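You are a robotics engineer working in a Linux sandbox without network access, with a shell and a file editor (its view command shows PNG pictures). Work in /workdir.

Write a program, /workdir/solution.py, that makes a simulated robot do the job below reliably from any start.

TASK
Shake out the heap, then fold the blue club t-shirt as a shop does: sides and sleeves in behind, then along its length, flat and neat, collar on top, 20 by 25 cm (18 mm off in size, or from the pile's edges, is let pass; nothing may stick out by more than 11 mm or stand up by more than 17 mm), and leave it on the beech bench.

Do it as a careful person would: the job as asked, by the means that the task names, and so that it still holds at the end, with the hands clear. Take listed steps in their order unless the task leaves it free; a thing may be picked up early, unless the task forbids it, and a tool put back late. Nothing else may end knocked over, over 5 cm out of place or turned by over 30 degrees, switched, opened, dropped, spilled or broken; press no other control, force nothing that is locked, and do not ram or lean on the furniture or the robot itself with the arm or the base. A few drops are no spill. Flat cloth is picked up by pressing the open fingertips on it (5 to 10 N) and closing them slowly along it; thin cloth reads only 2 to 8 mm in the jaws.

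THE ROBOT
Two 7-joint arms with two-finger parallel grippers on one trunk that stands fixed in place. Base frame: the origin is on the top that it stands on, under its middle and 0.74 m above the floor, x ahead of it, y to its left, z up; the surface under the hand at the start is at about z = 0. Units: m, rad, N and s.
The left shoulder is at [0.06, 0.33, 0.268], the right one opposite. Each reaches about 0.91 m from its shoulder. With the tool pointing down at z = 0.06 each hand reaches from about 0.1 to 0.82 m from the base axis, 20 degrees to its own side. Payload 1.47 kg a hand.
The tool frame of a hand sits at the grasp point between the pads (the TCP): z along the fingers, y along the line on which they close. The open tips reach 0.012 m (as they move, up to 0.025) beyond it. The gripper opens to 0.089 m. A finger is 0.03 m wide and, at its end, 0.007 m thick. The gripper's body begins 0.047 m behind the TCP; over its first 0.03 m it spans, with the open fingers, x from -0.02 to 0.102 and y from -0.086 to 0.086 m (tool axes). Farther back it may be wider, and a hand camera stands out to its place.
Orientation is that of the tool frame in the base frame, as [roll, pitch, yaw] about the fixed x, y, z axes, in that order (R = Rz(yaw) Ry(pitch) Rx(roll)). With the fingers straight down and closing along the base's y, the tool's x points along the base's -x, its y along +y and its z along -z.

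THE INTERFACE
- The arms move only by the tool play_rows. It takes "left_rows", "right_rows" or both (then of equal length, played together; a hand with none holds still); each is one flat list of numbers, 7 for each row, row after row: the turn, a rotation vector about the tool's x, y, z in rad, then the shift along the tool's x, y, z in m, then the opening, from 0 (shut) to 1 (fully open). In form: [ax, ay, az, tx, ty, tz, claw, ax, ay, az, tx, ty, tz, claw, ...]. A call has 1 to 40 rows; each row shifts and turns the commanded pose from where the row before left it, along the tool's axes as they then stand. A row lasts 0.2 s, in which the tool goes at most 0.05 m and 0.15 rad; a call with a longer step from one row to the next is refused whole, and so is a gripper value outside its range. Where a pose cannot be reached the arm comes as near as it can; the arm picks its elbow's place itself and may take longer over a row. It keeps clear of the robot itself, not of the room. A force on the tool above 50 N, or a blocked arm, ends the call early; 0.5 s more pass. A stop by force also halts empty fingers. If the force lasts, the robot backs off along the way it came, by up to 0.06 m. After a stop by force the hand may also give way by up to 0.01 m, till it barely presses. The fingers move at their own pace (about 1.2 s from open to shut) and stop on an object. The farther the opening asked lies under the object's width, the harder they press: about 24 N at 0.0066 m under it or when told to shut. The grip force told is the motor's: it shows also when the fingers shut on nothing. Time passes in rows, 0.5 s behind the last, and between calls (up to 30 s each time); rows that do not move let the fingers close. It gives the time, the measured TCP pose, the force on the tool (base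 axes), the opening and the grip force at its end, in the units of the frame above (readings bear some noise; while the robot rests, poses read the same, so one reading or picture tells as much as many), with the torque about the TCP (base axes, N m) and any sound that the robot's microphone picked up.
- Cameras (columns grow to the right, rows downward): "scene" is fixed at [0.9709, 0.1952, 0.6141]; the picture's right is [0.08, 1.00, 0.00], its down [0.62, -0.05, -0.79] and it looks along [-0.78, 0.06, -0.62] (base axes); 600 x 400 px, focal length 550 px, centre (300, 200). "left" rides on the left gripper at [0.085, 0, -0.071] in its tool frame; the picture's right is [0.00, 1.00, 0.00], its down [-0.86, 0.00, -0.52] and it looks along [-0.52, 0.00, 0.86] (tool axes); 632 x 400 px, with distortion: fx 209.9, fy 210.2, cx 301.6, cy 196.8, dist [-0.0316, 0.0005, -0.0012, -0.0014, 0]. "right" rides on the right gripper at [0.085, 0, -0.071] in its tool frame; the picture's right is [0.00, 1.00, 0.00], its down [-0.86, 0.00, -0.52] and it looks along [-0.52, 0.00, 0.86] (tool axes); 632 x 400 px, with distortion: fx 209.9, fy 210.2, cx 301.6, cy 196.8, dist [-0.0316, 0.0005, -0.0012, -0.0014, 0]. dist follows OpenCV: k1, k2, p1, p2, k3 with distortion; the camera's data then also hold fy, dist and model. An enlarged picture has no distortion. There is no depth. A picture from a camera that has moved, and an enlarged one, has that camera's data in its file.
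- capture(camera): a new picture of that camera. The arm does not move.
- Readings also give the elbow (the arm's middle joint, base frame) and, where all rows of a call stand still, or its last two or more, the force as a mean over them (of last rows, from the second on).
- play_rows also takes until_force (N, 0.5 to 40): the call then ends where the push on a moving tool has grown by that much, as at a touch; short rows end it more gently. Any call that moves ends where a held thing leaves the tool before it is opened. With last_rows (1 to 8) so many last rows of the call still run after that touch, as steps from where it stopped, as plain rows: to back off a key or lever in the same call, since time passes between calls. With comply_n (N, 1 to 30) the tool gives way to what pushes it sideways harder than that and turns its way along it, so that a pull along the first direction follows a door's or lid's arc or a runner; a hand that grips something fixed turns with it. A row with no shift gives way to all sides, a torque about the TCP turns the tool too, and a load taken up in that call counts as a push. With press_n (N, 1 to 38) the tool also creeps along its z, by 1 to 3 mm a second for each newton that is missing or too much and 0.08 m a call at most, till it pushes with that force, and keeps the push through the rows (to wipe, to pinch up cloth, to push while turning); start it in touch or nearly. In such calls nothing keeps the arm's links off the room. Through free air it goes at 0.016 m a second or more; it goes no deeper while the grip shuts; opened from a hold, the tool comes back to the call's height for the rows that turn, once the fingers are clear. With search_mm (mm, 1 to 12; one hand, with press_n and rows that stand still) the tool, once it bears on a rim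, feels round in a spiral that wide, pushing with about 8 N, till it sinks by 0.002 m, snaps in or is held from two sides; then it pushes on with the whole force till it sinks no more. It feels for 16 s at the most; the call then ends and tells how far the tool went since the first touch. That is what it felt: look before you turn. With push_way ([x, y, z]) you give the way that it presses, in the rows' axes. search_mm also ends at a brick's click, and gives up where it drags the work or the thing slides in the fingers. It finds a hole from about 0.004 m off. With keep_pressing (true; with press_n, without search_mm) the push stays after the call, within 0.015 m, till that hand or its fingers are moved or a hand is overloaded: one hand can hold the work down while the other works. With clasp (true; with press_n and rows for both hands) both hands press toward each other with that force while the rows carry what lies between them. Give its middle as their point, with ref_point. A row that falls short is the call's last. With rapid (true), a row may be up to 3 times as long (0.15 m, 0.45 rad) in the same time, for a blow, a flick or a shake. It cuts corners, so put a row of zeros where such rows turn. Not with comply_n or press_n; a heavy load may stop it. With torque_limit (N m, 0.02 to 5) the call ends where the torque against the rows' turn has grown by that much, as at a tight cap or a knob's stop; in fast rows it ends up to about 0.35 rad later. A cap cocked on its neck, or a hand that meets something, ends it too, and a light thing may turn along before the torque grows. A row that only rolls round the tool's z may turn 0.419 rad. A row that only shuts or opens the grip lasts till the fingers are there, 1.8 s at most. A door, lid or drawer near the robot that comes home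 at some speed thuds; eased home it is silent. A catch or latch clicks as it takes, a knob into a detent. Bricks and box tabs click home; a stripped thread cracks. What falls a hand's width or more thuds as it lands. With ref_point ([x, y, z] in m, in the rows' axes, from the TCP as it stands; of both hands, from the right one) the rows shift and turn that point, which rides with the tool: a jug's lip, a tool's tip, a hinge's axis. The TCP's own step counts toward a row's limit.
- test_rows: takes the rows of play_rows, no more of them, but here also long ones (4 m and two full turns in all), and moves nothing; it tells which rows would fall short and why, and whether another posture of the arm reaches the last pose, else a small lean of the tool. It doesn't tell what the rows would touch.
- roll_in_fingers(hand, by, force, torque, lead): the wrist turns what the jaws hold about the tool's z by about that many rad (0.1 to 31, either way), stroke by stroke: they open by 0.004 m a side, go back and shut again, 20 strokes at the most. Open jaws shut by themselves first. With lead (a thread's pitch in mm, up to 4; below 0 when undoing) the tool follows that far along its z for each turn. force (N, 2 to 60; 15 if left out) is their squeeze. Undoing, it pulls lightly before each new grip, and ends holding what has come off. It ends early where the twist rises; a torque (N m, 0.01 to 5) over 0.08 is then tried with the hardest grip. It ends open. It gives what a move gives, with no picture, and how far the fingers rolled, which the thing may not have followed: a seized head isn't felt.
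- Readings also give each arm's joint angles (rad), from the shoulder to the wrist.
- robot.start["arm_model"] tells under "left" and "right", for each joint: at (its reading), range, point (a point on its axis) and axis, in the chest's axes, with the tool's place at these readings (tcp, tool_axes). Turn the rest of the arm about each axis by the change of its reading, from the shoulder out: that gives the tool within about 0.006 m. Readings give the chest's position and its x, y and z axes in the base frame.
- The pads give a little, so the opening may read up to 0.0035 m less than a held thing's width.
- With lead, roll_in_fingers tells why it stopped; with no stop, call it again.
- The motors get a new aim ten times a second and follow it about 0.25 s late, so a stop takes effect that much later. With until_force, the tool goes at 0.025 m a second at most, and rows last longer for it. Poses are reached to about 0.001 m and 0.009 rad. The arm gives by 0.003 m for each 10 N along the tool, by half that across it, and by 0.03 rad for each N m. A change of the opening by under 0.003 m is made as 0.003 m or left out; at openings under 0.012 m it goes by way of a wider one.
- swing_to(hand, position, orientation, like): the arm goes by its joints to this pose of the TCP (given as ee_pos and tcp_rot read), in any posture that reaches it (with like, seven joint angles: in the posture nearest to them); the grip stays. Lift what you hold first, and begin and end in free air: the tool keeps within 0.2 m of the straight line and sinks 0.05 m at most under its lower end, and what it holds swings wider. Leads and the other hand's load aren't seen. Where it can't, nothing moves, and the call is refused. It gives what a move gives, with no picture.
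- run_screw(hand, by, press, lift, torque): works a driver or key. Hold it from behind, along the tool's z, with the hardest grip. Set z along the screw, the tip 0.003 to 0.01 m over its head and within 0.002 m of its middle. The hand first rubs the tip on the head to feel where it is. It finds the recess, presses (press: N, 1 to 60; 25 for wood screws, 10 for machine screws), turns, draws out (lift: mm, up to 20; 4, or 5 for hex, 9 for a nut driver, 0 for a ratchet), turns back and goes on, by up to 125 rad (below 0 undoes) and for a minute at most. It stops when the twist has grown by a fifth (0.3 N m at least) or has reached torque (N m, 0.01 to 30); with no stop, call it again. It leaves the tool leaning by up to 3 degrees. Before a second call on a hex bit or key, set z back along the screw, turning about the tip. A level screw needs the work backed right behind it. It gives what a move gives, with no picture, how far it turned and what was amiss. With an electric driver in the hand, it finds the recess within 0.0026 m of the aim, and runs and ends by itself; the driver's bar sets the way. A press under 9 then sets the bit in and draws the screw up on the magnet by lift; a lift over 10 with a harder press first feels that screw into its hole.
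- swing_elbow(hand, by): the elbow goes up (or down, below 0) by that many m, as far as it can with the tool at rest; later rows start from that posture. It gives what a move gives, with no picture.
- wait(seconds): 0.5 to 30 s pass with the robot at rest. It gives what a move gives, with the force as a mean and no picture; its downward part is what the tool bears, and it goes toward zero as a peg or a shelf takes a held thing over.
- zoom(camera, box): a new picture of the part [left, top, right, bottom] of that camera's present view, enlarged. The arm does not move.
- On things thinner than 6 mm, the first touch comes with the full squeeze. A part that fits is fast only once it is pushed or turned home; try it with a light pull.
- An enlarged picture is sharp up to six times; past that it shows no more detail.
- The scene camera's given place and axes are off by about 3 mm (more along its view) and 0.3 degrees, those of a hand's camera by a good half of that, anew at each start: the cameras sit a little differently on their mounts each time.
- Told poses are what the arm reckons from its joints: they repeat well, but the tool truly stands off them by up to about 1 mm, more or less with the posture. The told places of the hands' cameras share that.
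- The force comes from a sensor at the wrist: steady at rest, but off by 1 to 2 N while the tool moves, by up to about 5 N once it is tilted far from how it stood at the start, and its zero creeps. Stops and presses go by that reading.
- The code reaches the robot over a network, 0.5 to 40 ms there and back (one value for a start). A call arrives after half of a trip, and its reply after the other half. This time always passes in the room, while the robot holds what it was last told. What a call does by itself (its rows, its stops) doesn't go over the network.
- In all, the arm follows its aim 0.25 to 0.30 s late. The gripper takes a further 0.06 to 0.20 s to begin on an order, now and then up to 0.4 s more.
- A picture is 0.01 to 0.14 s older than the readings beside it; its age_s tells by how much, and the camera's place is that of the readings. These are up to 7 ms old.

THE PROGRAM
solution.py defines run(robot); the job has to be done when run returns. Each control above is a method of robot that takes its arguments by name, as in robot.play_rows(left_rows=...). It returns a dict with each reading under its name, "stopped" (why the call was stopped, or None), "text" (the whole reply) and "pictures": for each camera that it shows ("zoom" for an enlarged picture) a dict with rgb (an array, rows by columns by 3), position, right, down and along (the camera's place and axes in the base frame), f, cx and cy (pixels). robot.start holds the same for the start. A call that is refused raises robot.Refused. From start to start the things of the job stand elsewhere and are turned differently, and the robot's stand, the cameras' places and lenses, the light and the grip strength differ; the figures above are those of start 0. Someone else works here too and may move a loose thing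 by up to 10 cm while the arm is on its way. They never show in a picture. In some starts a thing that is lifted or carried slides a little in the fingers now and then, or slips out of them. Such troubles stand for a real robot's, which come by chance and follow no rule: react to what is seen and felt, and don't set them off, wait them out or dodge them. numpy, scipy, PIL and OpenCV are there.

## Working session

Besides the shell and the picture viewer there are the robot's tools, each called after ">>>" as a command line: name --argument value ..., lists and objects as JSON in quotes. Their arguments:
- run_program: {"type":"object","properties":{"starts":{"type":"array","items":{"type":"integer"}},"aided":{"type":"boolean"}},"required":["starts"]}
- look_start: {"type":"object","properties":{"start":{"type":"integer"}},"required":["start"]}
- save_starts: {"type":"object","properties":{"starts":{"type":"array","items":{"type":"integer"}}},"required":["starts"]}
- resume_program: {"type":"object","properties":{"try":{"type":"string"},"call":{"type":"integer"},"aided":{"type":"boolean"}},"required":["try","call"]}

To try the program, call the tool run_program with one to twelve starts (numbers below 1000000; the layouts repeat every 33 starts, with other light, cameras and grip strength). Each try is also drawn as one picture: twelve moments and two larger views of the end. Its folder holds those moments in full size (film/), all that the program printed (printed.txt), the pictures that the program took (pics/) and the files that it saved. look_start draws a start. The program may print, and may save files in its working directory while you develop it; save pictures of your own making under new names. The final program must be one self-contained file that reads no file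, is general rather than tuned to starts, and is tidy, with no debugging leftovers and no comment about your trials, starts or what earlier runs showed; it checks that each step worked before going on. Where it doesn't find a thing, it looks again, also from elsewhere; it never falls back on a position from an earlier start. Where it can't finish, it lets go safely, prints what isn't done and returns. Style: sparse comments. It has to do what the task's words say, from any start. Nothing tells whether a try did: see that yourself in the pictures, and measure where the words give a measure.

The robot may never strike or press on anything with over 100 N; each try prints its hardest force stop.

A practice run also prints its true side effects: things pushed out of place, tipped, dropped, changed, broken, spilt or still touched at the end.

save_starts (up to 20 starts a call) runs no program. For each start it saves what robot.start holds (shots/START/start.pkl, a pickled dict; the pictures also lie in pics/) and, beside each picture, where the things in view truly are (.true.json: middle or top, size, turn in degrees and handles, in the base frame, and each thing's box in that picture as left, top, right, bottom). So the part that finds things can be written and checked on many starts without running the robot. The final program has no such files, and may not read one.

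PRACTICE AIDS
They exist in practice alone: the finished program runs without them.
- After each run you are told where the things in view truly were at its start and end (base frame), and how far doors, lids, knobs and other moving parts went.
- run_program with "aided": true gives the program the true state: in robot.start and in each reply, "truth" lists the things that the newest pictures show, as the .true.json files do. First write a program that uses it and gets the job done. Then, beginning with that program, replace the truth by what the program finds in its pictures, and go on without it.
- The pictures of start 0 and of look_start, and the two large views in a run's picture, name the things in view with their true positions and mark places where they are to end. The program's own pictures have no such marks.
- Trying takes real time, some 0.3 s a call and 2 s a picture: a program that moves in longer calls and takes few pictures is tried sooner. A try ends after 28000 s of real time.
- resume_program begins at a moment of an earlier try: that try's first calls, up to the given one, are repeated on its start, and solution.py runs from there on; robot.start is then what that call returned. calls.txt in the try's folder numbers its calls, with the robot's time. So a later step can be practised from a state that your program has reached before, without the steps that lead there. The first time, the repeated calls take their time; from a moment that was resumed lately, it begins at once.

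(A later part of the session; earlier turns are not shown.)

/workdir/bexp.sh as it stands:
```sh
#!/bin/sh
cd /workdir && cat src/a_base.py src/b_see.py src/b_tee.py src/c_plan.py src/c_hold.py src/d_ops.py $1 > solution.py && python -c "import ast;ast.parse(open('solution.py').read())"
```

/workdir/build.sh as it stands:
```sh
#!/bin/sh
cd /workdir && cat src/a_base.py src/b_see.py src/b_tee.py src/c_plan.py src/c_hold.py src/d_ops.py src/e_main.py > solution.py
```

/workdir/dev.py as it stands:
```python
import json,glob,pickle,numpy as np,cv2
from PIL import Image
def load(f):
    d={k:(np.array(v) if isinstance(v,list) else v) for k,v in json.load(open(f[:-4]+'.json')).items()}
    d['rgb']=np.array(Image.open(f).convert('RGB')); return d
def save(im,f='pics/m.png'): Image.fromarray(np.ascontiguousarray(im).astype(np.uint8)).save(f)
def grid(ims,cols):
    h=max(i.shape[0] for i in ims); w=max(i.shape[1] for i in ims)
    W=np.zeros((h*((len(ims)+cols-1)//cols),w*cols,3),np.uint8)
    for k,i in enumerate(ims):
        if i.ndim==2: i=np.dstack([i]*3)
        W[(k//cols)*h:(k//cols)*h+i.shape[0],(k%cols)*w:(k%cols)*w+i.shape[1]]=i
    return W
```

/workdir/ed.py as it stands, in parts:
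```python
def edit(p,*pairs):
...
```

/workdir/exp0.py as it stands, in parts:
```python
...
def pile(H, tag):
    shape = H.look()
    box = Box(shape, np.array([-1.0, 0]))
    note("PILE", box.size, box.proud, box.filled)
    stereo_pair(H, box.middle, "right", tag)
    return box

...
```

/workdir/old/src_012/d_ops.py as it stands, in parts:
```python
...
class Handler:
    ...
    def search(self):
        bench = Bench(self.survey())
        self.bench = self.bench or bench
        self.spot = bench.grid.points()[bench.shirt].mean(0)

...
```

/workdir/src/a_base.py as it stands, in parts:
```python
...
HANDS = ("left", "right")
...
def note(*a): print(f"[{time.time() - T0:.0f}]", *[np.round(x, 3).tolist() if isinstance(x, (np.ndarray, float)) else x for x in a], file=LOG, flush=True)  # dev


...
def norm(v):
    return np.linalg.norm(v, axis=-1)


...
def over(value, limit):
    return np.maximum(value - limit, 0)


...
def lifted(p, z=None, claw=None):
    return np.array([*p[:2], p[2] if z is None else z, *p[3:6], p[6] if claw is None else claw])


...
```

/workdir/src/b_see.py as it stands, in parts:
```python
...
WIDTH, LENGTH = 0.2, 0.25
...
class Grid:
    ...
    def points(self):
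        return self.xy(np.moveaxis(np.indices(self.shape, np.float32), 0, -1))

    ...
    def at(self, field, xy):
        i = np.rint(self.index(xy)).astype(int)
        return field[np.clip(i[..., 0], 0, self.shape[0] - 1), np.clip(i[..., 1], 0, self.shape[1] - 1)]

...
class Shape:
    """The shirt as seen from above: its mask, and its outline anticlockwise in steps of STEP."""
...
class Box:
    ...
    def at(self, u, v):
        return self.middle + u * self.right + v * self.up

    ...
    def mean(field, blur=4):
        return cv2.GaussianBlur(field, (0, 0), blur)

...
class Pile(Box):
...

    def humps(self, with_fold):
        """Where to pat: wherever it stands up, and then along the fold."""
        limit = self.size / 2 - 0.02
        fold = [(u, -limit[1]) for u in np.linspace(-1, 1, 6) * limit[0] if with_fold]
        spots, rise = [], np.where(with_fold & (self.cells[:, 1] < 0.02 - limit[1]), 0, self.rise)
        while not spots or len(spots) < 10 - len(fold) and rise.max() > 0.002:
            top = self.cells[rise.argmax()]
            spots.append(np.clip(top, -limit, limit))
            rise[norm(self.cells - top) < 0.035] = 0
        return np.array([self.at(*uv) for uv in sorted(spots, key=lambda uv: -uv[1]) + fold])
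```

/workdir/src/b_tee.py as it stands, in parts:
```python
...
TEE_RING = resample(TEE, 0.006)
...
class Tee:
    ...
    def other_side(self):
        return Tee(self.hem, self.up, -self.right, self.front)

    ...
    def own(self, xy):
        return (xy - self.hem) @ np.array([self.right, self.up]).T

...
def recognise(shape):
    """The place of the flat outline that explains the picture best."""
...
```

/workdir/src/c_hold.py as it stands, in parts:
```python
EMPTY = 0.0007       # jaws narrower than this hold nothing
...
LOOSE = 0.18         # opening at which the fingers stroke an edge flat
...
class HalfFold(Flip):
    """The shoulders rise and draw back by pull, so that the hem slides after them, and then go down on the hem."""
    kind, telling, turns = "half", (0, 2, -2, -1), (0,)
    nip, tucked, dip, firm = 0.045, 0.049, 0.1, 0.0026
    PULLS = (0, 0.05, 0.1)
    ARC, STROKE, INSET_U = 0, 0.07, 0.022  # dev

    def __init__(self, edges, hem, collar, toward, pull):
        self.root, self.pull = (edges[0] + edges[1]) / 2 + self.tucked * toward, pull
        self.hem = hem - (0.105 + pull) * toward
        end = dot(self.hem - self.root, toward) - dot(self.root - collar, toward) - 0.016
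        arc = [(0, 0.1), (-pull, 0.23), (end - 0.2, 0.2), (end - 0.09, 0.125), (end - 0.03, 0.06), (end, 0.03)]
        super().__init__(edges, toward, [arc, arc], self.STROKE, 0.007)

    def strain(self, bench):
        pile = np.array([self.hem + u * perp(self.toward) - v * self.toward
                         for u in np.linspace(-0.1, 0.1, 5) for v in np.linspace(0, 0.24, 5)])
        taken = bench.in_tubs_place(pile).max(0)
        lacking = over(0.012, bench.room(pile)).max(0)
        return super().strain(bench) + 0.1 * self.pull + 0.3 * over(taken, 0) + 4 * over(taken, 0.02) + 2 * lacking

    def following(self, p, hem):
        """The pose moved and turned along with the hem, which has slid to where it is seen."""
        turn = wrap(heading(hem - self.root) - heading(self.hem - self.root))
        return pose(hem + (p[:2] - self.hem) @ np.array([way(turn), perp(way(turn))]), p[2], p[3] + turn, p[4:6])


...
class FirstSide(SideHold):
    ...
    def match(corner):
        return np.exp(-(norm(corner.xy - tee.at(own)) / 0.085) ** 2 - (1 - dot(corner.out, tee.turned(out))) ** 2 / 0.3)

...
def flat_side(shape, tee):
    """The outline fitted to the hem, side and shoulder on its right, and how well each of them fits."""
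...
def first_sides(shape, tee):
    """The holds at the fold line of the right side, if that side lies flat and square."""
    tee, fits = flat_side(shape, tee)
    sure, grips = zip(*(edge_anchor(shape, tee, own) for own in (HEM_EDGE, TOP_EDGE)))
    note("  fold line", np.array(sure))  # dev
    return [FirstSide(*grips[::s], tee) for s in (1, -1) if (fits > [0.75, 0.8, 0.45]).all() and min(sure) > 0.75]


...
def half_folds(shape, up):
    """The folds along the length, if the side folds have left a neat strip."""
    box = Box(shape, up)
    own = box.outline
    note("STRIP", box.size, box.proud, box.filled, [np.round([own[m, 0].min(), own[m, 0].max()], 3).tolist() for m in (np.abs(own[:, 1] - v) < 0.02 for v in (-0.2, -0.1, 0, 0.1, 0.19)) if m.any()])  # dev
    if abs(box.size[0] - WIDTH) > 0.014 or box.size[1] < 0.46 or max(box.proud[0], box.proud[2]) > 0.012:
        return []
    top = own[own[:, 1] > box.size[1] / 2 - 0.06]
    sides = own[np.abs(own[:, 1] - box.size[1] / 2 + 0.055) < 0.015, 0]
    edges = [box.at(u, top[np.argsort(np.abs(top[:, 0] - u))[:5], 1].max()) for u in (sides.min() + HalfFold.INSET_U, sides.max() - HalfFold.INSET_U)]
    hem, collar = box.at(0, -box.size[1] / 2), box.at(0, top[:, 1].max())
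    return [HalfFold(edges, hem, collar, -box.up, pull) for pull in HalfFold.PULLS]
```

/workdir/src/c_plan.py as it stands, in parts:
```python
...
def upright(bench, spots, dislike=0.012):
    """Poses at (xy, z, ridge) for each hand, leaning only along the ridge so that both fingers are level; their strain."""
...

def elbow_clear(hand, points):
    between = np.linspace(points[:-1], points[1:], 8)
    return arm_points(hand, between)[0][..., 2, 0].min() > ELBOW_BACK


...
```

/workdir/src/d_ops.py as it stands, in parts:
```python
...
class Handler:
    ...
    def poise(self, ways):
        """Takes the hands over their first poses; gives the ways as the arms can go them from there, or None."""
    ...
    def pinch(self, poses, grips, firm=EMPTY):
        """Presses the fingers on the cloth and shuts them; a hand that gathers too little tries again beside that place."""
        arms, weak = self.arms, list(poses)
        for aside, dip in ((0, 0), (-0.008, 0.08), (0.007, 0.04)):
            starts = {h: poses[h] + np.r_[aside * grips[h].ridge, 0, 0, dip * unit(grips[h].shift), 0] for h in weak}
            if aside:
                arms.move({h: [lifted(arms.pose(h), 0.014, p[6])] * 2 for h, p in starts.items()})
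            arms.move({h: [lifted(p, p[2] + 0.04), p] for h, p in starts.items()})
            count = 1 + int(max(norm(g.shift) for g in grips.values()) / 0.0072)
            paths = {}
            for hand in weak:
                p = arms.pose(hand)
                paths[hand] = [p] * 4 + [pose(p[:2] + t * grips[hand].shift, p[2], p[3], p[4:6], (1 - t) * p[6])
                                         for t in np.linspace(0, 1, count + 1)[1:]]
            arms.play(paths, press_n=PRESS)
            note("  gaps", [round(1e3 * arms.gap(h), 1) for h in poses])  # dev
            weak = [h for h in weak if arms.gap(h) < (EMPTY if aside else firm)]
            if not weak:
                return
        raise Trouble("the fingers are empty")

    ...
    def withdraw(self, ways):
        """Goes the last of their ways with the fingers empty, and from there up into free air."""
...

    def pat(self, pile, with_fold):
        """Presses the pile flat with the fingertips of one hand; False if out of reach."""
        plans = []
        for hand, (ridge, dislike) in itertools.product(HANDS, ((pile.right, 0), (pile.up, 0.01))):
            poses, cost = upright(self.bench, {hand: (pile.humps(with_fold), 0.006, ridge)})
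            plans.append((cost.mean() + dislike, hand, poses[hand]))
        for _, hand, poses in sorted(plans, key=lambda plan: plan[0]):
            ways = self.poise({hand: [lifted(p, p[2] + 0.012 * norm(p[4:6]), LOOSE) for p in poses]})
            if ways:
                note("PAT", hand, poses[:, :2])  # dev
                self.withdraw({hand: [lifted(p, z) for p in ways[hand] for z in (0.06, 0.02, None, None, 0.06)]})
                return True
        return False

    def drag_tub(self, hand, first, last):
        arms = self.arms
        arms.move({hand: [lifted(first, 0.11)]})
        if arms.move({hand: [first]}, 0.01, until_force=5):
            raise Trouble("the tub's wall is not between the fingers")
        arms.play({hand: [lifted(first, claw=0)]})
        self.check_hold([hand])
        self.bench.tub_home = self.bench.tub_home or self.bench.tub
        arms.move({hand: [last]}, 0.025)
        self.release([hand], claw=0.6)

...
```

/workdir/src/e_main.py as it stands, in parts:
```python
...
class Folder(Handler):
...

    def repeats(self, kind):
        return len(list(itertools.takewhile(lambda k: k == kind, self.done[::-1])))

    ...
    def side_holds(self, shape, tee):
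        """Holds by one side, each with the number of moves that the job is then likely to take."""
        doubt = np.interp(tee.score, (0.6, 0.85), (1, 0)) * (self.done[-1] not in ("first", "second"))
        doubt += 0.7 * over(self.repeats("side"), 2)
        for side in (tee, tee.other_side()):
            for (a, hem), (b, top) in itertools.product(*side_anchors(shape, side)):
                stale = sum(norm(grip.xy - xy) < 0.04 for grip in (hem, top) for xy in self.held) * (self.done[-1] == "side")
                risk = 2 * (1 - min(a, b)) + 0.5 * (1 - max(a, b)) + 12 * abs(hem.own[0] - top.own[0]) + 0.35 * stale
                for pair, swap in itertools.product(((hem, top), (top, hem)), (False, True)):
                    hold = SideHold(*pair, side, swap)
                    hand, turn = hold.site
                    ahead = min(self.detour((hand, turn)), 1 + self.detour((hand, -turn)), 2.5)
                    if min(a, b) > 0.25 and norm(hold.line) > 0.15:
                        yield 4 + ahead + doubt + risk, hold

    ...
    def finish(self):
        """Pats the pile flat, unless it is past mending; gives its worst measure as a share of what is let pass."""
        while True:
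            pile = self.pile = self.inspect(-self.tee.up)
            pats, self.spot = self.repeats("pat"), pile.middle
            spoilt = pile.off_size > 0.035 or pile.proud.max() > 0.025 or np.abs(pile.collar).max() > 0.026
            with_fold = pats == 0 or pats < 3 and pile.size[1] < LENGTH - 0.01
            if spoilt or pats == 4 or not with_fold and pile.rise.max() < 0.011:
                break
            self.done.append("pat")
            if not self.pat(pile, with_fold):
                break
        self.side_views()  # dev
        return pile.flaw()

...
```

```bash
cd /workdir && cat t_looks.py; cat t_seq.py; grep -h -E "FIRST" runs/026_*/log.txt | cut -c1-200; ls runs | grep 026
```

```text
from dev import *
import sys,time,os
exec(''.join(open(f'src/{f}.py').read() for f in ('a_base','b_see','b_tee')).replace('open("log.txt", "a")','sys.stdout'))
def shirt(T):
    T=T["things"] if isinstance(T,dict) else T
    return ([t for t in T if "t-shirt" in t["name"]] or [None])[0]
def view(f,px=250,span=0.7):
    c=f[:-4]+'_shape.npz'
    whole,tiles,T=pickle.load(open(f,'rb'))[:3]
    s=Shape(whole,tiles)
    mid=(s.outline.min(0)+s.outline.max(0))/2
    g=Grid(mid-span/2,mid+span/2,span/px)
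    i=s.grid.index(g.points()).astype(np.float32)
    k=span/px/s.grid.cell
    im=cv2.remap(cv2.GaussianBlur(s.rgb,(0,0),k/3),i[...,1],i[...,0],cv2.INTER_LINEAR,borderValue=(90,90,90))
    im=np.ascontiguousarray(np.clip((im/255)**0.7*255,0,255).astype(np.uint8)[::-1,::-1])
    P=lambda p: tuple(int(x) for x in (np.array(g.shape)-1-g.index(np.array(p[:2])))[::-1])
    t=shirt(T) if T else None
    if t:
        for p,c in zip(t['own_corners']+[t['neck']],[(255,0,0),(255,0,0),(0,255,0),(0,255,0),(255,255,0)]): cv2.circle(im,P(p),3,c,1)
    cv2.putText(im,f.split('/')[1].replace('start','')+' '+f[-6:-4]+(' %.2f'%t['lies_open'] if t else '')+' %.3f'%s.area,(2,11),0,.4,(255,255,255),1)
    return im
if __name__=='__main__':
    px=int(sys.argv[1]); rows=[]
    for d in sys.argv[2:]:
        rows.append([view(f,px) for f in sorted(glob.glob(d+'/look*.pkl'))])
    n=min(max(map(len,rows)),8)
    save(grid([r[i] if i<len(r) else r[0]*0 for r in rows for i in range(max(map(len,rows)))],max(map(len,rows))))
from t_looks import *
import re
def ops(d):
    out={}; cur=None
    for l in open(d+'/log.txt'):
        m=re.search(r'LOOK (\d+)',l)
        if m: cur=int(m.group(1)); out[cur]=''
        m=re.search(r'DID (\w+)',l)
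        if m: out[cur]+=m.group(1)
        if 'TROUBLE' in l and cur: out[cur]+='!'
        m=re.search(r'  tee ([-\d.]+) (\w+)',l)
        if m: out[cur]+='%.2f%s '%(float(m.group(1)),m.group(2)[0])
    return out
def cached(f,px):
    c=f[:-4]+'_%d.png'%px
    if os.path.exists(c): return cv2.imread(c)[...,::-1].copy()
    im=view(f,px); cv2.imwrite(c,im[...,::-1]); return im
if __name__=='__main__':
    px=int(sys.argv[1]); cols=int(sys.argv[2]); first=int(sys.argv[3]); ims=[]
    for d in sys.argv[4:]:
        o=ops(d); row=[]
        for f in sorted(glob.glob(d+'/look??.pkl'))[first:]:
            im=cached(f,px); cv2.putText(im,o.get(int(f[-6:-4]),''),(2,px-5),0,.45,(255,255,0),1); row.append(im)
        ims+=row+[row[0]*0]*(-len(row)%cols)
    save(grid(ims,cols))
[2637] FIRST [0.884, 0.948, 0.893] 0.009 [-0.086, -0.09] 0.0113137085 [0.27, 0.372]
[5753] FIRST [0.919, 0.903, 0.82] 0.01 [-0.109, -0.047] 0.0113137085 [0.228, 0.37]
[6057] FIRST [0.965, 0.947, 0.476] 0.004 [-0.103, -0.071] 0.030463094 [0.276, 0.335]
[6321] FIRST [0.928, 0.942, 0.836] 0.002 [-0.108, -0.068] 0.012649111 [0.223, 0.371]
[7054] FIRST [0.953, 0.934, 0.584] 0.007 [-0.107, -0.05] 0.033941127 [0.275, 0.333]
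[1678] FIRST [0.952, 0.961, 0.891] 0.006 [-0.099, -0.097] 0.0056568542 [0.26, 0.37]
[5060] FIRST [0.934, 0.973, 0.867] 0.004 [-0.102, -0.108] 0.0113137085 [0.272, 0.366]
[3242] FIRST [0.975, 0.987, 0.878] 0.005 [-0.096, -0.106] 0.004 [0.263, 0.361]
[6424] FIRST [0.939, 0.966, 0.91] 0.007 [-0.108, -0.112] 0.008944272 [0.268, 0.372]
[2568] FIRST [0.868, 0.98, 0.834] 0.009 [-0.114, -0.097] 0.0113137085 [0.274, 0.367]
[4168] FIRST [0.954, 0.98, 0.917] 0.006 [-0.106, -0.118] 0.012 [0.27, 0.372]
[4843] FIRST [0.936, 0.958, 0.903] 0.005 [-0.112, -0.116] 0.008 [0.264, 0.371]
[6567] FIRST [0.924, 0.943, 0.812] 0.008 [-0.1, -0.104] 0.0113137085 [0.265, 0.365]
[1938] FIRST [0.94, 0.956, 0.827] 0.005 [-0.103, -0.098] 0.012649111 [0.267, 0.364]
[4684] FIRST [0.691, 0.888, 0.477] 0.003 [-0.094, -0.064] 0.016 [0.255, 0.362]
[5525] FIRST [0.845, 0.934, 0.507] 0.003 [-0.108, -0.058] 0.02154066 [0.238, 0.37]
[3062] FIRST [0.955, 0.968, 0.854] 0.006 [-0.103, -0.114] 0.0113137085 [0.271, 0.373]
[4472] FIRST [0.951, 0.984, 0.85] 0.005 [-0.102, -0.113] 0.008 [0.265, 0.371]
[6672] FIRST [0.952, 0.987, 0.937] 0.007 [-0.104, -0.11] 0.008944272 [0.268, 0.371]
[2008] FIRST [0.891, 0.932, 0.803] 0.007 [-0.097, -0.08] 0.016492423 [0.276, 0.363]
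[2673] FIRST [0.942, 0.968, 0.899] 0.003 [-0.104, -0.1] 0.012 [0.262, 0.359]
[5277] FIRST [0.841, 0.967, 0.921] 0.007 [-0.11, -0.101] 0.012649111 [0.265, 0.367]
[3015] FIRST [0.964, 0.98, 0.928] 0.005 [-0.105, -0.115] 0.008944272 [0.268, 0.372]
[5734] FIRST [0.96, 0.98, 0.892] 0.004 [-0.09, -0.106] 0.008 [0.268, 0.371]
[5820] FIRST [0.886, 0.865, 0.862] 0.004 [-0.079, -0.11] 0.012 [0.255, 0.371]
[6403] FIRST [0.955, 0.982, 0.914] 0.004 [-0.097, -0.108] 0.008 [0.263, 0.361]
[5629] FIRST [0.957, 0.971, 0.88] 0.005 [-0.09, -0.096] 0.012 [0.268, 0.371]
[1743] FIRST [0.863, 0.975, 0.903] 0.009 [-0.098, -0.09] 0.008 [0.266, 0.37]
[3774] FIRST [0.878, 0.981, 0.868] 0.005 [-0.108, -0.098] 0.014422205 [0.263, 0.364]
[6067] FIRST [0.915, 0.957, 0.862] 0.004 [-0.098, -0.106] 0.008944272 [0.267, 0.369]
[3373] FIRST [0.937, 0.97, 0.886] 0.011 [-0.102, -0.102] 0.004 [0.265, 0.371]
[5846] FIRST [0.936, 0.97, 0.882] 0.005 [-0.098, -0.097] 0.008944272 [0.267, 0.363]
[2197] FIRST [0.888, 0.938, 0.798] 0.002 [-0.102, -0.102] 0.008 [0.261, 0.366]
[4687] FIRST [0.754, 0.91, 0.722] 0.009 [-0.089, -0.056] 0.012 [0.231, 0.371]
[5340] FIRST [0.927, 0.954, 0.813] 0.002 [-0.114, -0.101] 0.004 [0.235, 0.37]
026_start66
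026_start67
026_start68
026_start69
026_start70
026_start73
026_start75
026_start76
026_start77
026_start78
026_start85
026_start87
```

```bash
cd /workdir && cat > t_logo.py <<'EOF'
from dev import *
import sys,re,io
src=''.join(open(f'src/{f}.py').read() for f in ('a_base','b_see','b_tee','c_plan','c_hold')).replace('open("log.txt", "a")','io.StringIO()')
exec(src)
for d in sorted(glob.glob('runs/%s_start*'%sys.argv[1])):
    L=open(d+'/log.txt').read().split('\n')
    look=None
    for i,l in enumerate(L):
        m=re.search(r'LOOK (\d+)',l)
        if m: look=int(m[1])
        if 'press_n' in l: press=l
        if 'DID first' in l:
            pts=np.array([eval(x)[:2] for x in re.findall(r' [lr] (\[[^\]]*\])',press)])
            nxt=[x for x in L[i:i+25] if 'FIRST' in x]
            did=[x for x in L[i+1:] if 'DID' in x][:1]
            whole,tiles,T=pickle.load(open(f'{d}/look{look:02d}.pkl','rb'))[:3]
            s=Shape(whole,tiles); tee=recognise(s)
            if tee.own(pts.mean(0))[0]<0: tee=tee.other_side()
            snug,fits=flat_side(s,tee)
            logo=np.percentile(snug.own(s.orange),(3,97),axis=0) if len(s.orange)>20 else np.zeros((2,2))
            u,v=TEE_RING.T
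            collar=snug.match(s,(v>0.46)&(np.abs(u)<0.07),0.008)[0].mean()
            print(d[5:],look,fits.round(2),'logo',logo[:,0].round(3),logo.mean(0).round(3),'n',len(s.orange),'collar %.2f'%collar,'->',(re.search(r'\] [\d.]+ \[[^\]]*\]',nxt[0][8:]) or [''])[0] if nxt else '',did[0].split()[2] if did else '')
EOF
python t_logo.py 026
```

```text
026_start66 6 [0.84 0.92 0.47] logo [-0.037  0.062] [0.013 0.319] n 227 collar 0.13 -> ] 0.009 [-0.086, -0.09] second
026_start66 16 [0.96 0.89 0.47] logo [0.004 0.094] [0.049 0.323] n 194 collar 0.22 -> ] 0.01 [-0.109, -0.047] first
026_start66 17 [0.92 0.9  0.82] logo [0. 0.] [0. 0.] n 0 collar 0.73 -> ] 0.004 [-0.103, -0.071] first
026_start66 18 [0.97 0.95 0.48] logo [0.033 0.098] [0.066 0.334] n 121 collar 0.34 -> ] 0.002 [-0.108, -0.068] side
026_start66 21 [0.92 0.88 0.58] logo [-0.063  0.03 ] [-0.017  0.333] n 252 collar 0.61 -> ] 0.007 [-0.107, -0.05] side
026_start67 5 [0.9  0.96 0.83] logo [-0.013  0.061] [0.024 0.281] n 50 collar 0.74 -> ] 0.006 [-0.099, -0.097] second
026_start67 17 [0.93 0.99 0.78] logo [-0.044  0.052] [0.004 0.33 ] n 250 collar 0.55 -> ] 0.004 [-0.102, -0.108] second
026_start68 9 [0.96 0.94 0.84] logo [-0.046  0.047] [0.001 0.318] n 262 collar 0.76 -> ] 0.005 [-0.096, -0.106] second
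026_start68 21 [0.96 0.98 0.94] logo [-0.052  0.046] [-0.003  0.314] n 270 collar 0.84 -> ] 0.007 [-0.108, -0.112] second
026_start69 8 [0.9  0.98 0.71] logo [-0.046  0.053] [0.003 0.323] n 269 collar 0.63 -> ] 0.009 [-0.114, -0.097] second
026_start69 15 [0.94 0.97 0.91] logo [-0.053  0.045] [-0.004  0.325] n 287 collar 0.82 -> ] 0.006 [-0.106, -0.118] side
026_start69 17 [0.96 0.97 0.94] logo [-0.015  0.061] [0.023 0.282] n 59 collar 0.81 -> ] 0.005 [-0.112, -0.116] second
026_start69 24 [0.83 0.89 0.55] logo [-0.043  0.055] [0.006 0.323] n 268 collar 0.21 -> ] 0.008 [-0.1, -0.104] second
026_start70 6 [0.89 0.94 0.65] logo [-0.043  0.052] [0.004 0.323] n 265 collar 0.39 -> ] 0.005 [-0.103, -0.098] second
026_start70 14 [0.96 0.96 0.46] logo [-0.011  0.086] [0.038 0.32 ] n 268 collar 0.22 -> ] 0.003 [-0.094, -0.064] side
026_start70 16 [0.89 0.9  0.46] logo [0.057 0.094] [0.075 0.324] n 65 collar 0.23 -> ] 0.003 [-0.108, -0.058] side
026_start73 8 [0.92 0.98 0.66] logo [-0.051  0.045] [-0.003  0.327] n 268 collar 0.28 -> ] 0.006 [-0.103, -0.114] second
026_start73 14 [0.97 0.97 0.88] logo [-0.053  0.05 ] [-0.002  0.308] n 326 collar 0.68 -> ] 0.005 [-0.102, -0.113] second
026_start73 21 [0.89 0.94 0.83] logo [-0.057  0.051] [-0.003  0.303] n 310 collar 0.66 -> ] 0.007 [-0.104, -0.11] second
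026_start75 6 [0.88 0.89 0.61] logo [-0.043  0.057] [0.007 0.32 ] n 267 collar 0.28 -> ] 0.007 [-0.097, -0.08] side
026_start75 8 [0.96 0.98 0.84] logo [-0.013  0.069] [0.028 0.303] n 54 collar 0.79 -> ] 0.003 [-0.104, -0.1] second
026_start75 17 [0.91 0.96 0.56] logo [-0.039  0.06 ] [0.011 0.316] n 276 collar 0.19 -> ] 0.007 [-0.11, -0.101] second
026_start76 9 [0.95 0.97 0.91] logo [-0.057  0.039] [-0.009  0.318] n 287 collar 0.85 -> ] 0.005 [-0.105, -0.115] second
026_start76 18 [0.91 0.96 0.88] logo [-0.043  0.051] [0.004 0.332] n 257 collar 0.80 -> ] 0.004 [-0.09, -0.106] side
026_start76 21 [0.97 0.96 0.93] logo [0.008 0.058] [0.033 0.277] n 46 collar 0.82 -> ] 0.004 [-0.097, -0.108] second
026_start77 17 [0.88 0.98 0.78] logo [-0.04   0.053] [0.007 0.33 ] n 259 collar 0.82 -> ] 0.005 [-0.09, -0.096] second
026_start78 5 [0.92 0.95 0.53] logo [-0.039  0.057] [0.009 0.314] n 255 collar 0.18 -> ] 0.009 [-0.098, -0.09] second
026_start78 12 [0.95 0.96 0.62] logo [-0.037  0.061] [0.012 0.315] n 240 collar 0.23 -> ] 0.005 [-0.108, -0.098] second
026_start78 20 [0.95 0.96 0.87] logo [-0.041  0.056] [0.007 0.314] n 272 collar 0.73 -> ] 0.004 [-0.098, -0.106] second
026_start85 11 [0.82 0.88 0.77] logo [-0.036  0.059] [0.011 0.327] n 263 collar 0.69 -> ] 0.011 [-0.102, -0.102] second
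026_start85 20 [0.95 0.98 0.88] logo [-0.006  0.06 ] [0.027 0.286] n 42 collar 0.85 -> ] 0.005 [-0.098, -0.097] second
026_start87 6 [0.92 0.98 0.8 ] logo [-0.007  0.071] [0.032 0.315] n 75 collar 0.79 -> ] 0.002 [-0.102, -0.102] second
026_start87 15 [0.82 0.94 0.45] logo [-0.018  0.084] [0.033 0.317] n 284 collar 0.20 -> ] 0.009 [-0.089, -0.056] side
026_start87 17 [0.92 0.97 0.79] logo [0.002 0.076] [0.039 0.283] n 44 collar 0.79 -> ] 0.002 [-0.114, -0.101] second
```

```bash
cd /workdir && grep -h -E "PILE|PAT|INSPECT" runs/029_start73/log.txt | cut -c1-420; sed -i 's/            print(d\[5:\]/            w=snug.own(s.white); o=snug.own(s.orange); o=o[o[:,1]>0.3]\n            print("text %.3f %d ring %.3f %d"%(np.percentile(w[:,0],98),len(w),np.percentile(o[:,0],97) if len(o)>5 else 9,len(o)),d[5:]/' t_logo.py && python t_logo.py 026 | sed 's/logo.*collar/collar/'
```

```text
[208] INSPECT 1 445.8 right [(0.044, [0.201, 0.232], [[0.277, 0.119, 0.005], [0.295, -0.081, 0.003], [0.525, -0.054, 0.019], [0.497, 0.141, 0.014]], [[0.291, -0.01, 0.018], [0.284, 0.067, 0.013], [0.385, -0.007, 0.022], [0.473, -0.059, 0.015]], [0.301, 0.006, 0.012])]
[209] PILE size [0.203, 0.236] proud [0.002, 0.002, 0.003, 0.004] filled 0.991 collar [-0.009, -0.003] height 0.028 0.016
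[220] PAT left [[0.391, -0.029], [0.424, -0.042], [0.463, -0.035], [0.483, -0.006], [0.511, -0.042], [0.507, -0.01], [0.504, 0.023], [0.5, 0.055], [0.497, 0.088], [0.493, 0.12]]
[341] INSPECT 2 478.7 right [(0.043, [0.203, 0.236], [[0.276, 0.118, 0.004], [0.297, -0.084, 0.003], [0.531, -0.053, 0.013], [0.504, 0.142, 0.007]], [[0.293, -0.015, 0.018], [0.284, 0.067, 0.012], [0.388, -0.008, 0.02], [0.478, -0.061, 0.013]], [0.305, 0.005, 0.01])]
[343] PILE size [0.203, 0.24] proud [0.002, 0.002, 0.007, 0.004] filled 0.995 collar [-0.01, -0.007] height 0.023 0.011
[351] PAT right [[0.303, 0.098], [0.351, -0.038], [0.369, -0.007], [0.401, -0.043], [0.405, -0.005], [0.433, 0.017], [0.464, -0.039], [0.462, -0.004], [0.495, 0.008], [0.512, -0.034]]
[509] INSPECT 3 504.3 right [(0.032, [0.204, 0.237], [[0.276, 0.118, 0.003], [0.299, -0.085, 0.002], [0.534, -0.051, 0.011], [0.504, 0.143, 0.006]], [[0.294, -0.017, 0.018], [0.285, 0.065, 0.013], [0.39, -0.006, 0.02], [0.481, -0.059, 0.013]], [0.308, 0.002, 0.007])]
[510] PILE size [0.202, 0.241] proud [0.002, 0.002, 0.007, 0.003] filled 0.994 collar [-0.01, -0.01] height 0.024 0.011
[524] PAT left [[0.407, -0.043], [0.442, -0.046], [0.464, 0.0], [0.476, -0.033], [0.519, -0.04], [0.515, -0.008], [0.511, 0.024], [0.507, 0.056], [0.503, 0.089], [0.499, 0.121]]
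[658] INSPECT 4 537.1 right [(0.03, [0.204, 0.238], [[0.276, 0.115, 0.003], [0.301, -0.087, 0.002], [0.536, -0.052, 0.011], [0.507, 0.143, 0.004]], [[0.296, -0.02, 0.018], [0.286, 0.063, 0.013], [0.392, -0.007, 0.019], [0.484, -0.061, 0.013]], [0.311, 0.002, 0.008])]
[660] PILE size [0.204, 0.243] proud [0.002, 0.002, 0.007, 0.003] filled 0.994 collar [-0.01, -0.013] height 0.024 0.01
text 0.079 332 ring 0.063 150 026_start66 6 [0.84 0.92 0.47] collar 0.13 -> ] 0.009 [-0.086, -0.09] second
text 0.117 276 ring 0.094 129 026_start66 16 [0.96 0.89 0.47] collar 0.22 -> ] 0.01 [-0.109, -0.047] first
text -0.053 22 ring 9.000 0 026_start66 17 [0.92 0.9  0.82] collar 0.73 -> ] 0.004 [-0.103, -0.071] first
text 0.120 255 ring 0.098 82 026_start66 18 [0.97 0.95 0.48] collar 0.34 -> ] 0.002 [-0.108, -0.068] side
text 0.044 302 ring 0.031 209 026_start66 21 [0.92 0.88 0.58] collar 0.61 -> ] 0.007 [-0.107, -0.05] side
text 0.083 161 ring 0.061 14 026_start67 5 [0.9  0.96 0.83] collar 0.74 -> ] 0.006 [-0.099, -0.097] second
text 0.075 300 ring 0.048 185 026_start67 17 [0.93 0.99 0.78] collar 0.55 -> ] 0.004 [-0.102, -0.108] second
text 0.073 261 ring 0.047 195 026_start68 9 [0.96 0.94 0.84] collar 0.76 -> ] 0.005 [-0.096, -0.106] second
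text 0.070 271 ring 0.046 195 026_start68 21 [0.96 0.98 0.94] collar 0.84 -> ] 0.007 [-0.108, -0.112] second
text 0.074 307 ring 0.053 190 026_start69 8 [0.9  0.98 0.71] collar 0.63 -> ] 0.009 [-0.114, -0.097] second
text 0.071 288 ring 0.045 215 026_start69 15 [0.94 0.97 0.91] collar 0.82 -> ] 0.006 [-0.106, -0.118] side
text 0.082 148 ring 0.058 15 026_start69 17 [0.96 0.97 0.94] collar 0.81 -> ] 0.005 [-0.112, -0.116] second
text 0.084 288 ring 0.053 188 026_start69 24 [0.83 0.89 0.55] collar 0.21 -> ] 0.008 [-0.1, -0.104] second
text 0.075 313 ring 0.051 186 026_start70 6 [0.89 0.94 0.65] collar 0.39 -> ] 0.005 [-0.103, -0.098] second
text 0.104 304 ring 0.087 185 026_start70 14 [0.96 0.96 0.46] collar 0.22 -> ] 0.003 [-0.094, -0.064] side
text 0.117 236 ring 0.093 40 026_start70 16 [0.89 0.9  0.46] collar 0.23 -> ] 0.003 [-0.108, -0.058] side
text 0.068 316 ring 0.044 189 026_start73 8 [0.92 0.98 0.66] collar 0.28 -> ] 0.006 [-0.103, -0.114] second
text 0.069 217 ring 0.047 211 026_start73 14 [0.97 0.97 0.88] collar 0.68 -> ] 0.005 [-0.102, -0.113] second
text 0.072 224 ring 0.048 190 026_start73 21 [0.89 0.94 0.83] collar 0.66 -> ] 0.007 [-0.104, -0.11] second
text 0.078 318 ring 0.055 174 026_start75 6 [0.88 0.89 0.61] collar 0.28 -> ] 0.007 [-0.097, -0.08] side
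text 0.091 194 ring 0.069 21 026_start75 8 [0.96 0.98 0.84] collar 0.79 -> ] 0.003 [-0.104, -0.1] second
text 0.082 318 ring 0.059 174 026_start75 17 [0.91 0.96 0.56] collar 0.19 -> ] 0.007 [-0.11, -0.101] second
text 0.064 258 ring 0.039 209 026_start76 9 [0.95 0.97 0.91] collar 0.85 -> ] 0.005 [-0.105, -0.115] second
text 0.076 275 ring 0.050 196 026_start76 18 [0.91 0.96 0.88] collar 0.80 -> ] 0.004 [-0.09, -0.106] side
text 0.082 125 ring 0.058 8 026_start76 21 [0.97 0.96 0.93] collar 0.82 -> ] 0.004 [-0.097, -0.108] second
text 0.078 289 ring 0.052 198 026_start77 17 [0.88 0.98 0.78] collar 0.82 -> ] 0.005 [-0.09, -0.096] second
text 0.080 318 ring 0.057 152 026_start78 5 [0.92 0.95 0.53] collar 0.18 -> ] 0.009 [-0.098, -0.09] second
text 0.082 344 ring 0.059 147 026_start78 12 [0.95 0.96 0.62] collar 0.23 -> ] 0.005 [-0.108, -0.098] second
text 0.079 278 ring 0.054 188 026_start78 20 [0.95 0.96 0.87] collar 0.73 -> ] 0.004 [-0.098, -0.106] second
text 0.082 308 ring 0.058 193 026_start85 11 [0.82 0.88 0.77] collar 0.69 -> ] 0.011 [-0.102, -0.102] second
text 0.084 160 ring 0.061 12 026_start85 20 [0.95 0.98 0.88] collar 0.85 -> ] 0.005 [-0.098, -0.097] second
text 0.095 191 ring 0.071 33 026_start87 6 [0.92 0.98 0.8 ] collar 0.79 -> ] 0.002 [-0.102, -0.102] second
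text 0.093 304 ring 0.085 201 026_start87 15 [0.82 0.94 0.45] collar 0.20 -> ] 0.009 [-0.089, -0.056] side
text 0.096 152 ring 0.075 14 026_start87 17 [0.92 0.97 0.79] collar 0.79 -> ] 0.002 [-0.114, -0.101] second
```

```bash
cd /workdir && cat > /tmp/e.py <<'EOF'
from ed import edit
edit('src/c_hold.py',
 ('    ARC, STROKE, INSET_U = 0, 0.07, 0.022  # dev\n',''),
 ('toward) - 0.016\n','toward) - 0.012\n'),
 ('self.STROKE, 0.007','0.07, 0.007'),
 ('''    edges = [box.at(u, top[np.argsort(np.abs(top[:, 0] - u))[:5], 1].max()) for u in (sides.min() + HalfFold.INSET_U, sides.max() - HalfFold.INSET_U)]''',
  '''    edges = [box.at(u, top[np.argsort(np.abs(top[:, 0] - u))[:5], 1].max())
             for u in (sides.min() + 0.022, sides.max() - 0.022)]'''),
 ('''if that side lies flat and square."""
    tee, fits = flat_side(shape, tee)
''','''if that side lies flat and square with the lettering."""
    tee, fits = flat_side(shape, tee)
    if len(shape.white) < 20 or not 0.055 < np.percentile(tee.own(shape.white)[:, 0], 98) < 0.1:
        return []
'''))
edit('src/d_ops.py',
 ('(EMPTY if aside else firm)','(min(firm, 0.0015) if aside else firm)'),
 ('def pat(self, pile, with_fold):','def pat(self, pile, with_ends):'),
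 ('pile.humps(with_fold)','pile.humps(with_ends)'))
edit('src/b_see.py',
 (('    def humps(self, with_fold):','key=lambda uv: -uv[1]) + fold])'),'''    def humps(self, with_ends):
        """Where to pat, from the collar to the fold: wherever it stands up, and all along both ends if so wished."""
        limit, spots = self.size / 2 - 0.02, []
        rise = np.where(with_ends & (np.abs(self.cells[:, 1]) > limit[1] - 0.018), 0, self.rise)
        while not spots or len(spots) < (4 if with_ends else 9) and rise.max() > 0.002:
            top = self.cells[rise.argmax()]
            spots.append(np.clip(top, -limit, limit))
            rise[norm(self.cells - top) < 0.035] = 0
        collar, fold = ([limit * (u, s) for u in np.linspace(-s, s, 6) if with_ends] for s in (1, -1))
        return np.array([self.at(*uv) for uv in collar + sorted(spots, key=lambda uv: -uv[1]) + fold])'''))
edit('src/e_main.py',
 ('''            with_fold = pats == 0 or pats < 3 and pile.size[1] < LENGTH - 0.01
            if spoilt or pats == 4 or not with_fold and pile.rise.max() < 0.011:''',
  '''            with_ends = pats == 0 or pats == 2 and pile.size[1] < LENGTH - 0.008
            if spoilt or pats == 4 or pats > 1 and not with_ends and pile.rise.max() < 0.012:'''),
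 ('self.pat(pile, with_fold)','self.pat(pile, with_ends)'),
 ('''    def repeats(self, kind):
        return len(list(itertools.takewhile(lambda k: k == kind, self.done[::-1])))''','''    def repeats(self, *kinds):
        return len(list(itertools.takewhile(lambda kind: kind in kinds, self.done[::-1])))'''),
 ('0.7 * over(self.repeats("side"), 2)','0.7 * over(self.repeats("side", "first"), 2)'))
EOF
cat ed.py; python /tmp/e.py && tail -14 src/b_see.py; for d in runs/026_start*; do echo $d $(grep -E "DID|TROUBLE|GOOD|BAD|STUCK" $d/log.txt | awk '{print ($2=="DID")?$3:$2}' | tr '\n' ' '); done
```

```text
def edit(p,*pairs):
    s=open(p).read()
    for a,b in pairs:
        if isinstance(a,tuple):
            i=s.index(a[0]); j=s.index(a[1],i) if a[1] else len(s); s=s[:i]+b+s[j:]
        else:
            assert s.count(a)==1,(p,a,s.count(a)); s=s.replace(a,b)
    open(p,'w').write(s)
        """The worst of its measures, as a share of what is let pass."""
        return max(self.off_size / 0.018, self.proud.max() / 0.011, self.rise.max() / 0.017,
                   np.abs(self.collar).max() / 0.018)

    def humps(self, with_ends):
        """Where to pat, from the collar to the fold: wherever it stands up, and all along both ends if so wished."""
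        limit, spots = self.size / 2 - 0.02, []
        rise = np.where(with_ends & (np.abs(self.cells[:, 1]) > limit[1] - 0.018), 0, self.rise)
        while not spots or len(spots) < (4 if with_ends else 9) and rise.max() > 0.002:
            top = self.cells[rise.argmax()]
            spots.append(np.clip(top, -limit, limit))
            rise[norm(self.cells - top) < 0.035] = 0
        collar, fold = ([limit * (u, s) for u in np.linspace(-s, s, 6) if with_ends] for s in (1, -1))
        return np.array([self.at(*uv) for uv in collar + sorted(spots, key=lambda uv: -uv[1]) + fold])key=lambda uv: -uv[1]) + fold])
runs/026_start66 cone blind TROUBLE blind side first second half BAD cone cone blind side side side first first first side side first side
runs/026_start67 cone blind side side first second half BAD cone cone cone blind side blind side side first second half BAD
runs/026_start68 cone cone cone blind cone blind side side first second TROUBLE half BAD cone cone blind side side side side first second TROUBLE blind
runs/026_start69 cone cone cone cone cone blind side first second TROUBLE TROUBLE TROUBLE side side first side first second half BAD cone blind side first second half BAD
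runs/026_start70 cone blind blind side side first second TROUBLE blind blind side side side first side first side side side side side blind
runs/026_start73 cone cone blind blind blind side side first second TROUBLE TROUBLE side side first second TROUBLE blind blind side side first second TROUBLE TROUBLE TROUBLE TROUBLE side
runs/026_start75 cone cone blind side side first side first second half BAD cone blind TROUBLE blind side first second TROUBLE TROUBLE blind TROUBLE blind side
runs/026_start76 cone blind cone cone blind blind side side first second TROUBLE blind side cone blind side side first TROUBLE side first second half BAD
runs/026_start77 cone cone cone cone blind blind cone blind blind cone blind blind cone blind side side first second half GOOD
runs/026_start78 cone cone blind side first second half BAD cone blind side first second half BAD cone blind side side first second half BAD
runs/026_start85 cone cone blind TROUBLE blind side cone blind side side first second half BAD cone cone blind blind side first second half BAD
runs/026_start87 cone cone blind side side first second TROUBLE half BAD cone cone blind side first side first second TROUBLE TROUBLE half BAD
```

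```bash
cd /workdir && cat > /tmp/e.py <<'EOF'
from ed import edit
edit('src/b_see.py',('+ fold])key=lambda uv: -uv[1]) + fold])','+ fold])'))
edit('src/d_ops.py',
 (('    def pat(self, pile, with_ends):','    def drag_tub'),'''    def pat(self, pile, spots):
        """Presses the pile flat with the fingertips at these spots, in as few goes as the hands' reach allows."""
        plans = []
        for hand, (ridge, dislike) in itertools.product(HANDS, ((pile.right, 0), (pile.up, 0.01))):
            poses, cost = upright(self.bench, {hand: (spots, 0.006, ridge)})
            if cost.max() < 0.12:
                plans.append((cost.mean() + dislike, hand, poses[hand]))
        for _, hand, poses in sorted(plans, key=lambda plan: plan[0]):
            ways = self.poise({hand: [lifted(p, p[2] + 0.012 * norm(p[4:6]), LOOSE) for p in poses]})
            if ways:
                note("PAT", hand, poses[:, :2])  # dev
                return self.withdraw({hand: [lifted(p, z) for p in ways[hand] for z in (0.06, 0.02, None, None, 0.06)]})
        note("  no pat", spots)  # dev
        if len(spots) > 1:
            for some in np.array_split(spots, 2):
                self.pat(pile, some)

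'''))
edit('src/e_main.py',
 ('''            if not self.pat(pile, with_ends):
                break
''','''            self.pat(pile, pile.humps(with_ends))
'''))
edit('src/c_plan.py',('''def elbow_clear(hand, points):
    between = np.linspace(points[:-1], points[1:], 8)''','''def elbow_clear(hand, points):
    between = np.linspace(points, np.r_[points[1:], points[-1:]], 8)'''))
EOF
python /tmp/e.py && cat mock.py t_mock.py
```

```text
"""kinematic stand-in robot, only to catch python errors"""
from dev import *
import sys
from scipy.spatial.transform import Rotation as Ro
class Refused(Exception): pass
class Mock:
    Refused=Refused
    def __init__(s,run,start,paint):
        s.start=pickle.load(open(f'shots/{start}/start.pkl','rb'))
        s.st={k:v for k,v in s.start.items() if k!='pictures'}
        s.survey=[]
        s.paint=paint; s.n=0; s.yaw={}
        for h,sg in (('left',1),('right',-1)):
            p=np.array(s.st[h+'_ee_pos']); s.yaw[h]=np.arctan2(p[1]-.33*sg,p[0]-.06)+sg*s.st[h+'_joint angles'][6]
    def fr(s,h): return np.array(s.st[h+'_ee_pos']),Ro.from_euler('xyz',s.st[h+'_tcp_rot']).as_matrix()
    def reply(s,**k):
        d=dict(s.st); d.update(stopped=None,text='',pictures={}); d.update(k); return d
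    def play_rows(s,left_rows=None,right_rows=None,rapid=False,**o):
        for h,rows,sg in (('left',left_rows,1),('right',right_rows,-1)):
            if rows is None: continue
            rows=np.array(rows).reshape(-1,7); assert len(rows)<=40 and np.isfinite(rows).all()
            p,R=s.fr(h)
            for r in rows:
                k=3 if rapid else 1
                assert np.linalg.norm(r[:3])<=.15*k+1e-6 and np.linalg.norm(r[3:6])<=.05*k+1e-6,(h,r)
                assert 0<=r[6]<=1
                p=p+R@r[3:6]; s.yaw[h]+=(R@r[:3])[2]; R=R@Ro.from_rotvec(r[:3]).as_matrix()
            s.st[h+'_ee_pos']=list(p); s.st[h+'_tcp_rot']=list(Ro.from_matrix(R).as_euler('xyz'))
            s.st[h+'_finger_gap']=max(rows[-1,6]*.089,.002)
            s.st[h+'_joint angles']=[0,-.3,0,1.9,0,1.4,sg*(s.yaw[h]-np.arctan2(p[1]-.33*sg,p[0]-.06))]
        s.st['clock']+=.2*len(left_rows or right_rows)/7+.5
        return s.reply()
    def test_rows(s,**k):
        assert all(7<=len(v)<=280 for v in k.values())
        return s.reply()
    def wait(s,seconds): s.st['clock']+=seconds; return s.reply()
    def swing_to(s,hand,position,orientation,like):
        s.st[hand+'_ee_pos']=list(position); s.st[hand+'_tcp_rot']=list(orientation); s.st[hand+'_joint angles']=list(like); sg=1 if hand=='left' else -1
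        assert abs(like[6])<3.05
        s.yaw[hand]=np.arctan2(position[1]-.33*sg,position[0]-.06)+sg*like[6]; s.st['clock']+=2.5
        return s.reply()
    def swing_elbow(s,**k): return s.reply()
    def cam(s,h):
        p,R=s.fr(h)
        return dict(position=p+R@[.085,0,-.071],right=R@[0,1.,0],down=R@[-.856,0,-.517],along=R@[-.517,0,.856],f=210.,cx=301.6,cy=196.8)
    def render(s,c):
        v,u=np.indices((400,632))+.5
        d=c['along']+((u-c['cx'])/c['f'])[...,None]*c['right']+((v-c['cy'])/c['f'])[...,None]*c['down']
        t=(0.004-c['position'][2])/np.minimum(d[...,2],-1e-3)
        c['rgb']=s.paint(s,(c['position']+t[...,None]*d)[...,:2]); return c
    def capture(s,camera):
        if camera!='scene' and s.survey: pic=s.survey.pop(0)
        else: s.n+=1; pic=s.render(s.cam('left' if camera=='scene' else camera))
        return s.reply(pictures={camera:pic},**({'truth':s.truth} if hasattr(s,'truth') else {}))
    def zoom(s,camera,box):
        assert box[0]>=0 and box[1]>=0 and box[2]<=632 and box[3]<=400,box
        c=s.cam(camera); k=min(632/(box[2]-box[0]),400/(box[3]-box[1]))
        c.update(f=210*k,cx=316+(301.6-(box[0]+box[2])/2)*k,cy=200+(196.8-(box[1]+box[3])/2)*k)
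        return s.reply(pictures={'zoom':s.render(c)})
# follows each operation geometrically, to check the planner and the face logic
from t_brk import *
import lib
from mock import Mock
import random
def poly(r,uv): return r.o+np.asarray(uv)@r.M
def paint(r,xy):
    m=np.zeros((2000,2000,3),np.uint8); m[:]=(200,170,120)
    I=lambda p:((p+1)*1000).astype(np.int32)
    cv2.fillPoly(m,[I(poly(r,r.P))],(40,70,150))
    if r.pr and np.linalg.det(r.M)>0:
        for u in np.arange(-.07,.07,.007): cv2.line(m,I(poly(r,(u,.257))),I(poly(r,(u,.281))),(235,235,240),3)
        for u in (-.028,.028):
            for v in (-.028,.028): cv2.circle(m,I(poly(r,(u,.349+v))),20,(230,140,40),6)
    i=np.clip((xy+1)*1000,0,1999).astype(int)
    return m[i[...,1],i[...,0]]
def put(r,pl,pr,L,R,behind,inner):
    e=unit(pl-pr); n=perp(e)*np.sign(dot(perp(e),inner-pl))
    r.M=np.array([e,n]).T@np.array([unit(L-R),behind]); r.o=(L+R)/2-(pl+pr)/2@r.M
def go(a,seed):
    st=int(a.split('start')[1].split(':')[0]); lib.RNG=np.random.default_rng(seed); lib.AGAIN=False
    rng=random.Random(seed); r=Mock(None,st,paint); f=Folder(r); B=f.bench=bench6(a); f.slides=9; f.spot=B.grid.points()[B.shirt].mean(0); B.tub_moved=lambda p:False
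    r.P=np.array([way(a)*(.08+.03*(k%2)) for k,a in enumerate(np.arange(0,6.28,.628)+rng.random())]); r.M=np.eye(2); r.o=f.spot; r.pr=False
    frames=[]
    def frame(txt,pts):
        v=np.ascontiguousarray(np.dstack([B.solid*120,B.free*120,B.free*0]).astype(np.uint8)); P=lambda p: tuple(int(x) for x in B.grid.index(p)[::-1])
        cv2.fillPoly(v,[np.array([P(p) for p in poly(r,r.P)])],(90,130,255) if np.linalg.det(r.M)>0 else (40,60,160))
        for k,(p,c) in enumerate(zip(pts,((255,255,255),(255,255,0),(255,255,255),(255,255,0)))): cv2.circle(v,P(p),3,c,-1 if k>1 else 1)
        v=np.ascontiguousarray(v[::-1,::-1][25:205,65:295]); cv2.putText(v,txt,(2,12),0,.45,(255,255,255),1); frames.append(v)
    lc=f.lay_cone
    def lay_cone(hand,pts):
        lc(hand,pts); b=unit(pts[3][:2]-pts[-1][:2]); r.M=np.array([-perp(b),b]); r.o=pts[-1][:2]; r.P=np.array([(0,-.02),(.06,.25),(.06,.4),(0,.5),(-.06,.4),(-.06,.25)]); r.pr=False; frame(f'{st} cone {hand}',[pts[0][:2]])
    f.lay_cone=lay_cone; c=f.carry; fl=f.flip
    def carry(hold,place):
        if not c(hold,place): return False
        L,R=f.held; behind=place.trail; G=hold.grips
        own=[(g.xy-r.o)@np.linalg.inv(r.M) for g in G.values()]
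        if hold.kind=='blind':
            s=rng.choice((1,-1)); ends=[HEM*[s,1]+[-.01*s,.02],SLEEVE*[-s,1]+[.03*s,-.01]]; rng.shuffle(ends)
            put(r,*ends,L,R,behind,SLEEVE*[s,1]); r.P=np.array([HEM,ARMPIT,CUFF,SLEEVE,SEAM,(.066,.478),COLLAR,NECK,COLLAR*[-1,1],(-.066,.478),SEAM*[-1,1],SLEEVE*[-1,1]])*[s,1]; r.pr=True
        else:
            put(r,*own,L-CREST*behind,R-CREST*behind,behind,np.array([0,.25])); s=np.sign(own[0][0]); r.s=s
            r.P=np.c_[s*np.minimum(s*TEE[:,0],max(abs(own[0][0]),abs(own[1][0]))),TEE[:,1]]
        frame(f'{hold.kind} {getattr(hold,"sort","")} {place[0]:.2f}'.replace("'",''),[G['left'].xy,G['right'].xy,L,R]); return True
    def flip(fold,plan):
        if not fl(fold,plan): return False
        if fold.kind=='second': r.P=np.c_[np.clip(TEE[:,0],-.1,.1),TEE[:,1]]
        else:
            r.M=r.M*[[1],[-1]]; r.o=fold.hem-np.array([0,.494])@r.M; r.P=np.array([(-.1,.247),(.1,.247),(.1,.494),(-.1,.494)])
        frame(f'{fold.kind} {plan.cost:.2f}',[plan.ways[h][i][:2] for i in (0,-1) for h in HANDS]); return True
    f.carry=carry; f.flip=flip; f.side_views=lambda:0; lib.MOST_MOVES=10
    t=time.time(); ok=f.work(); print(a,seed,ok,f.done[1:],round(r.st['clock']),round(time.time()-t),flush=True)
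    return (frames+[frames[0]*0]*8)[:8]
ims=[]
for a in sys.argv[1:]:
    a,seed=a.split('/'); ims+=go('014_start'+a,int(seed))
save(grid(ims,8))
```

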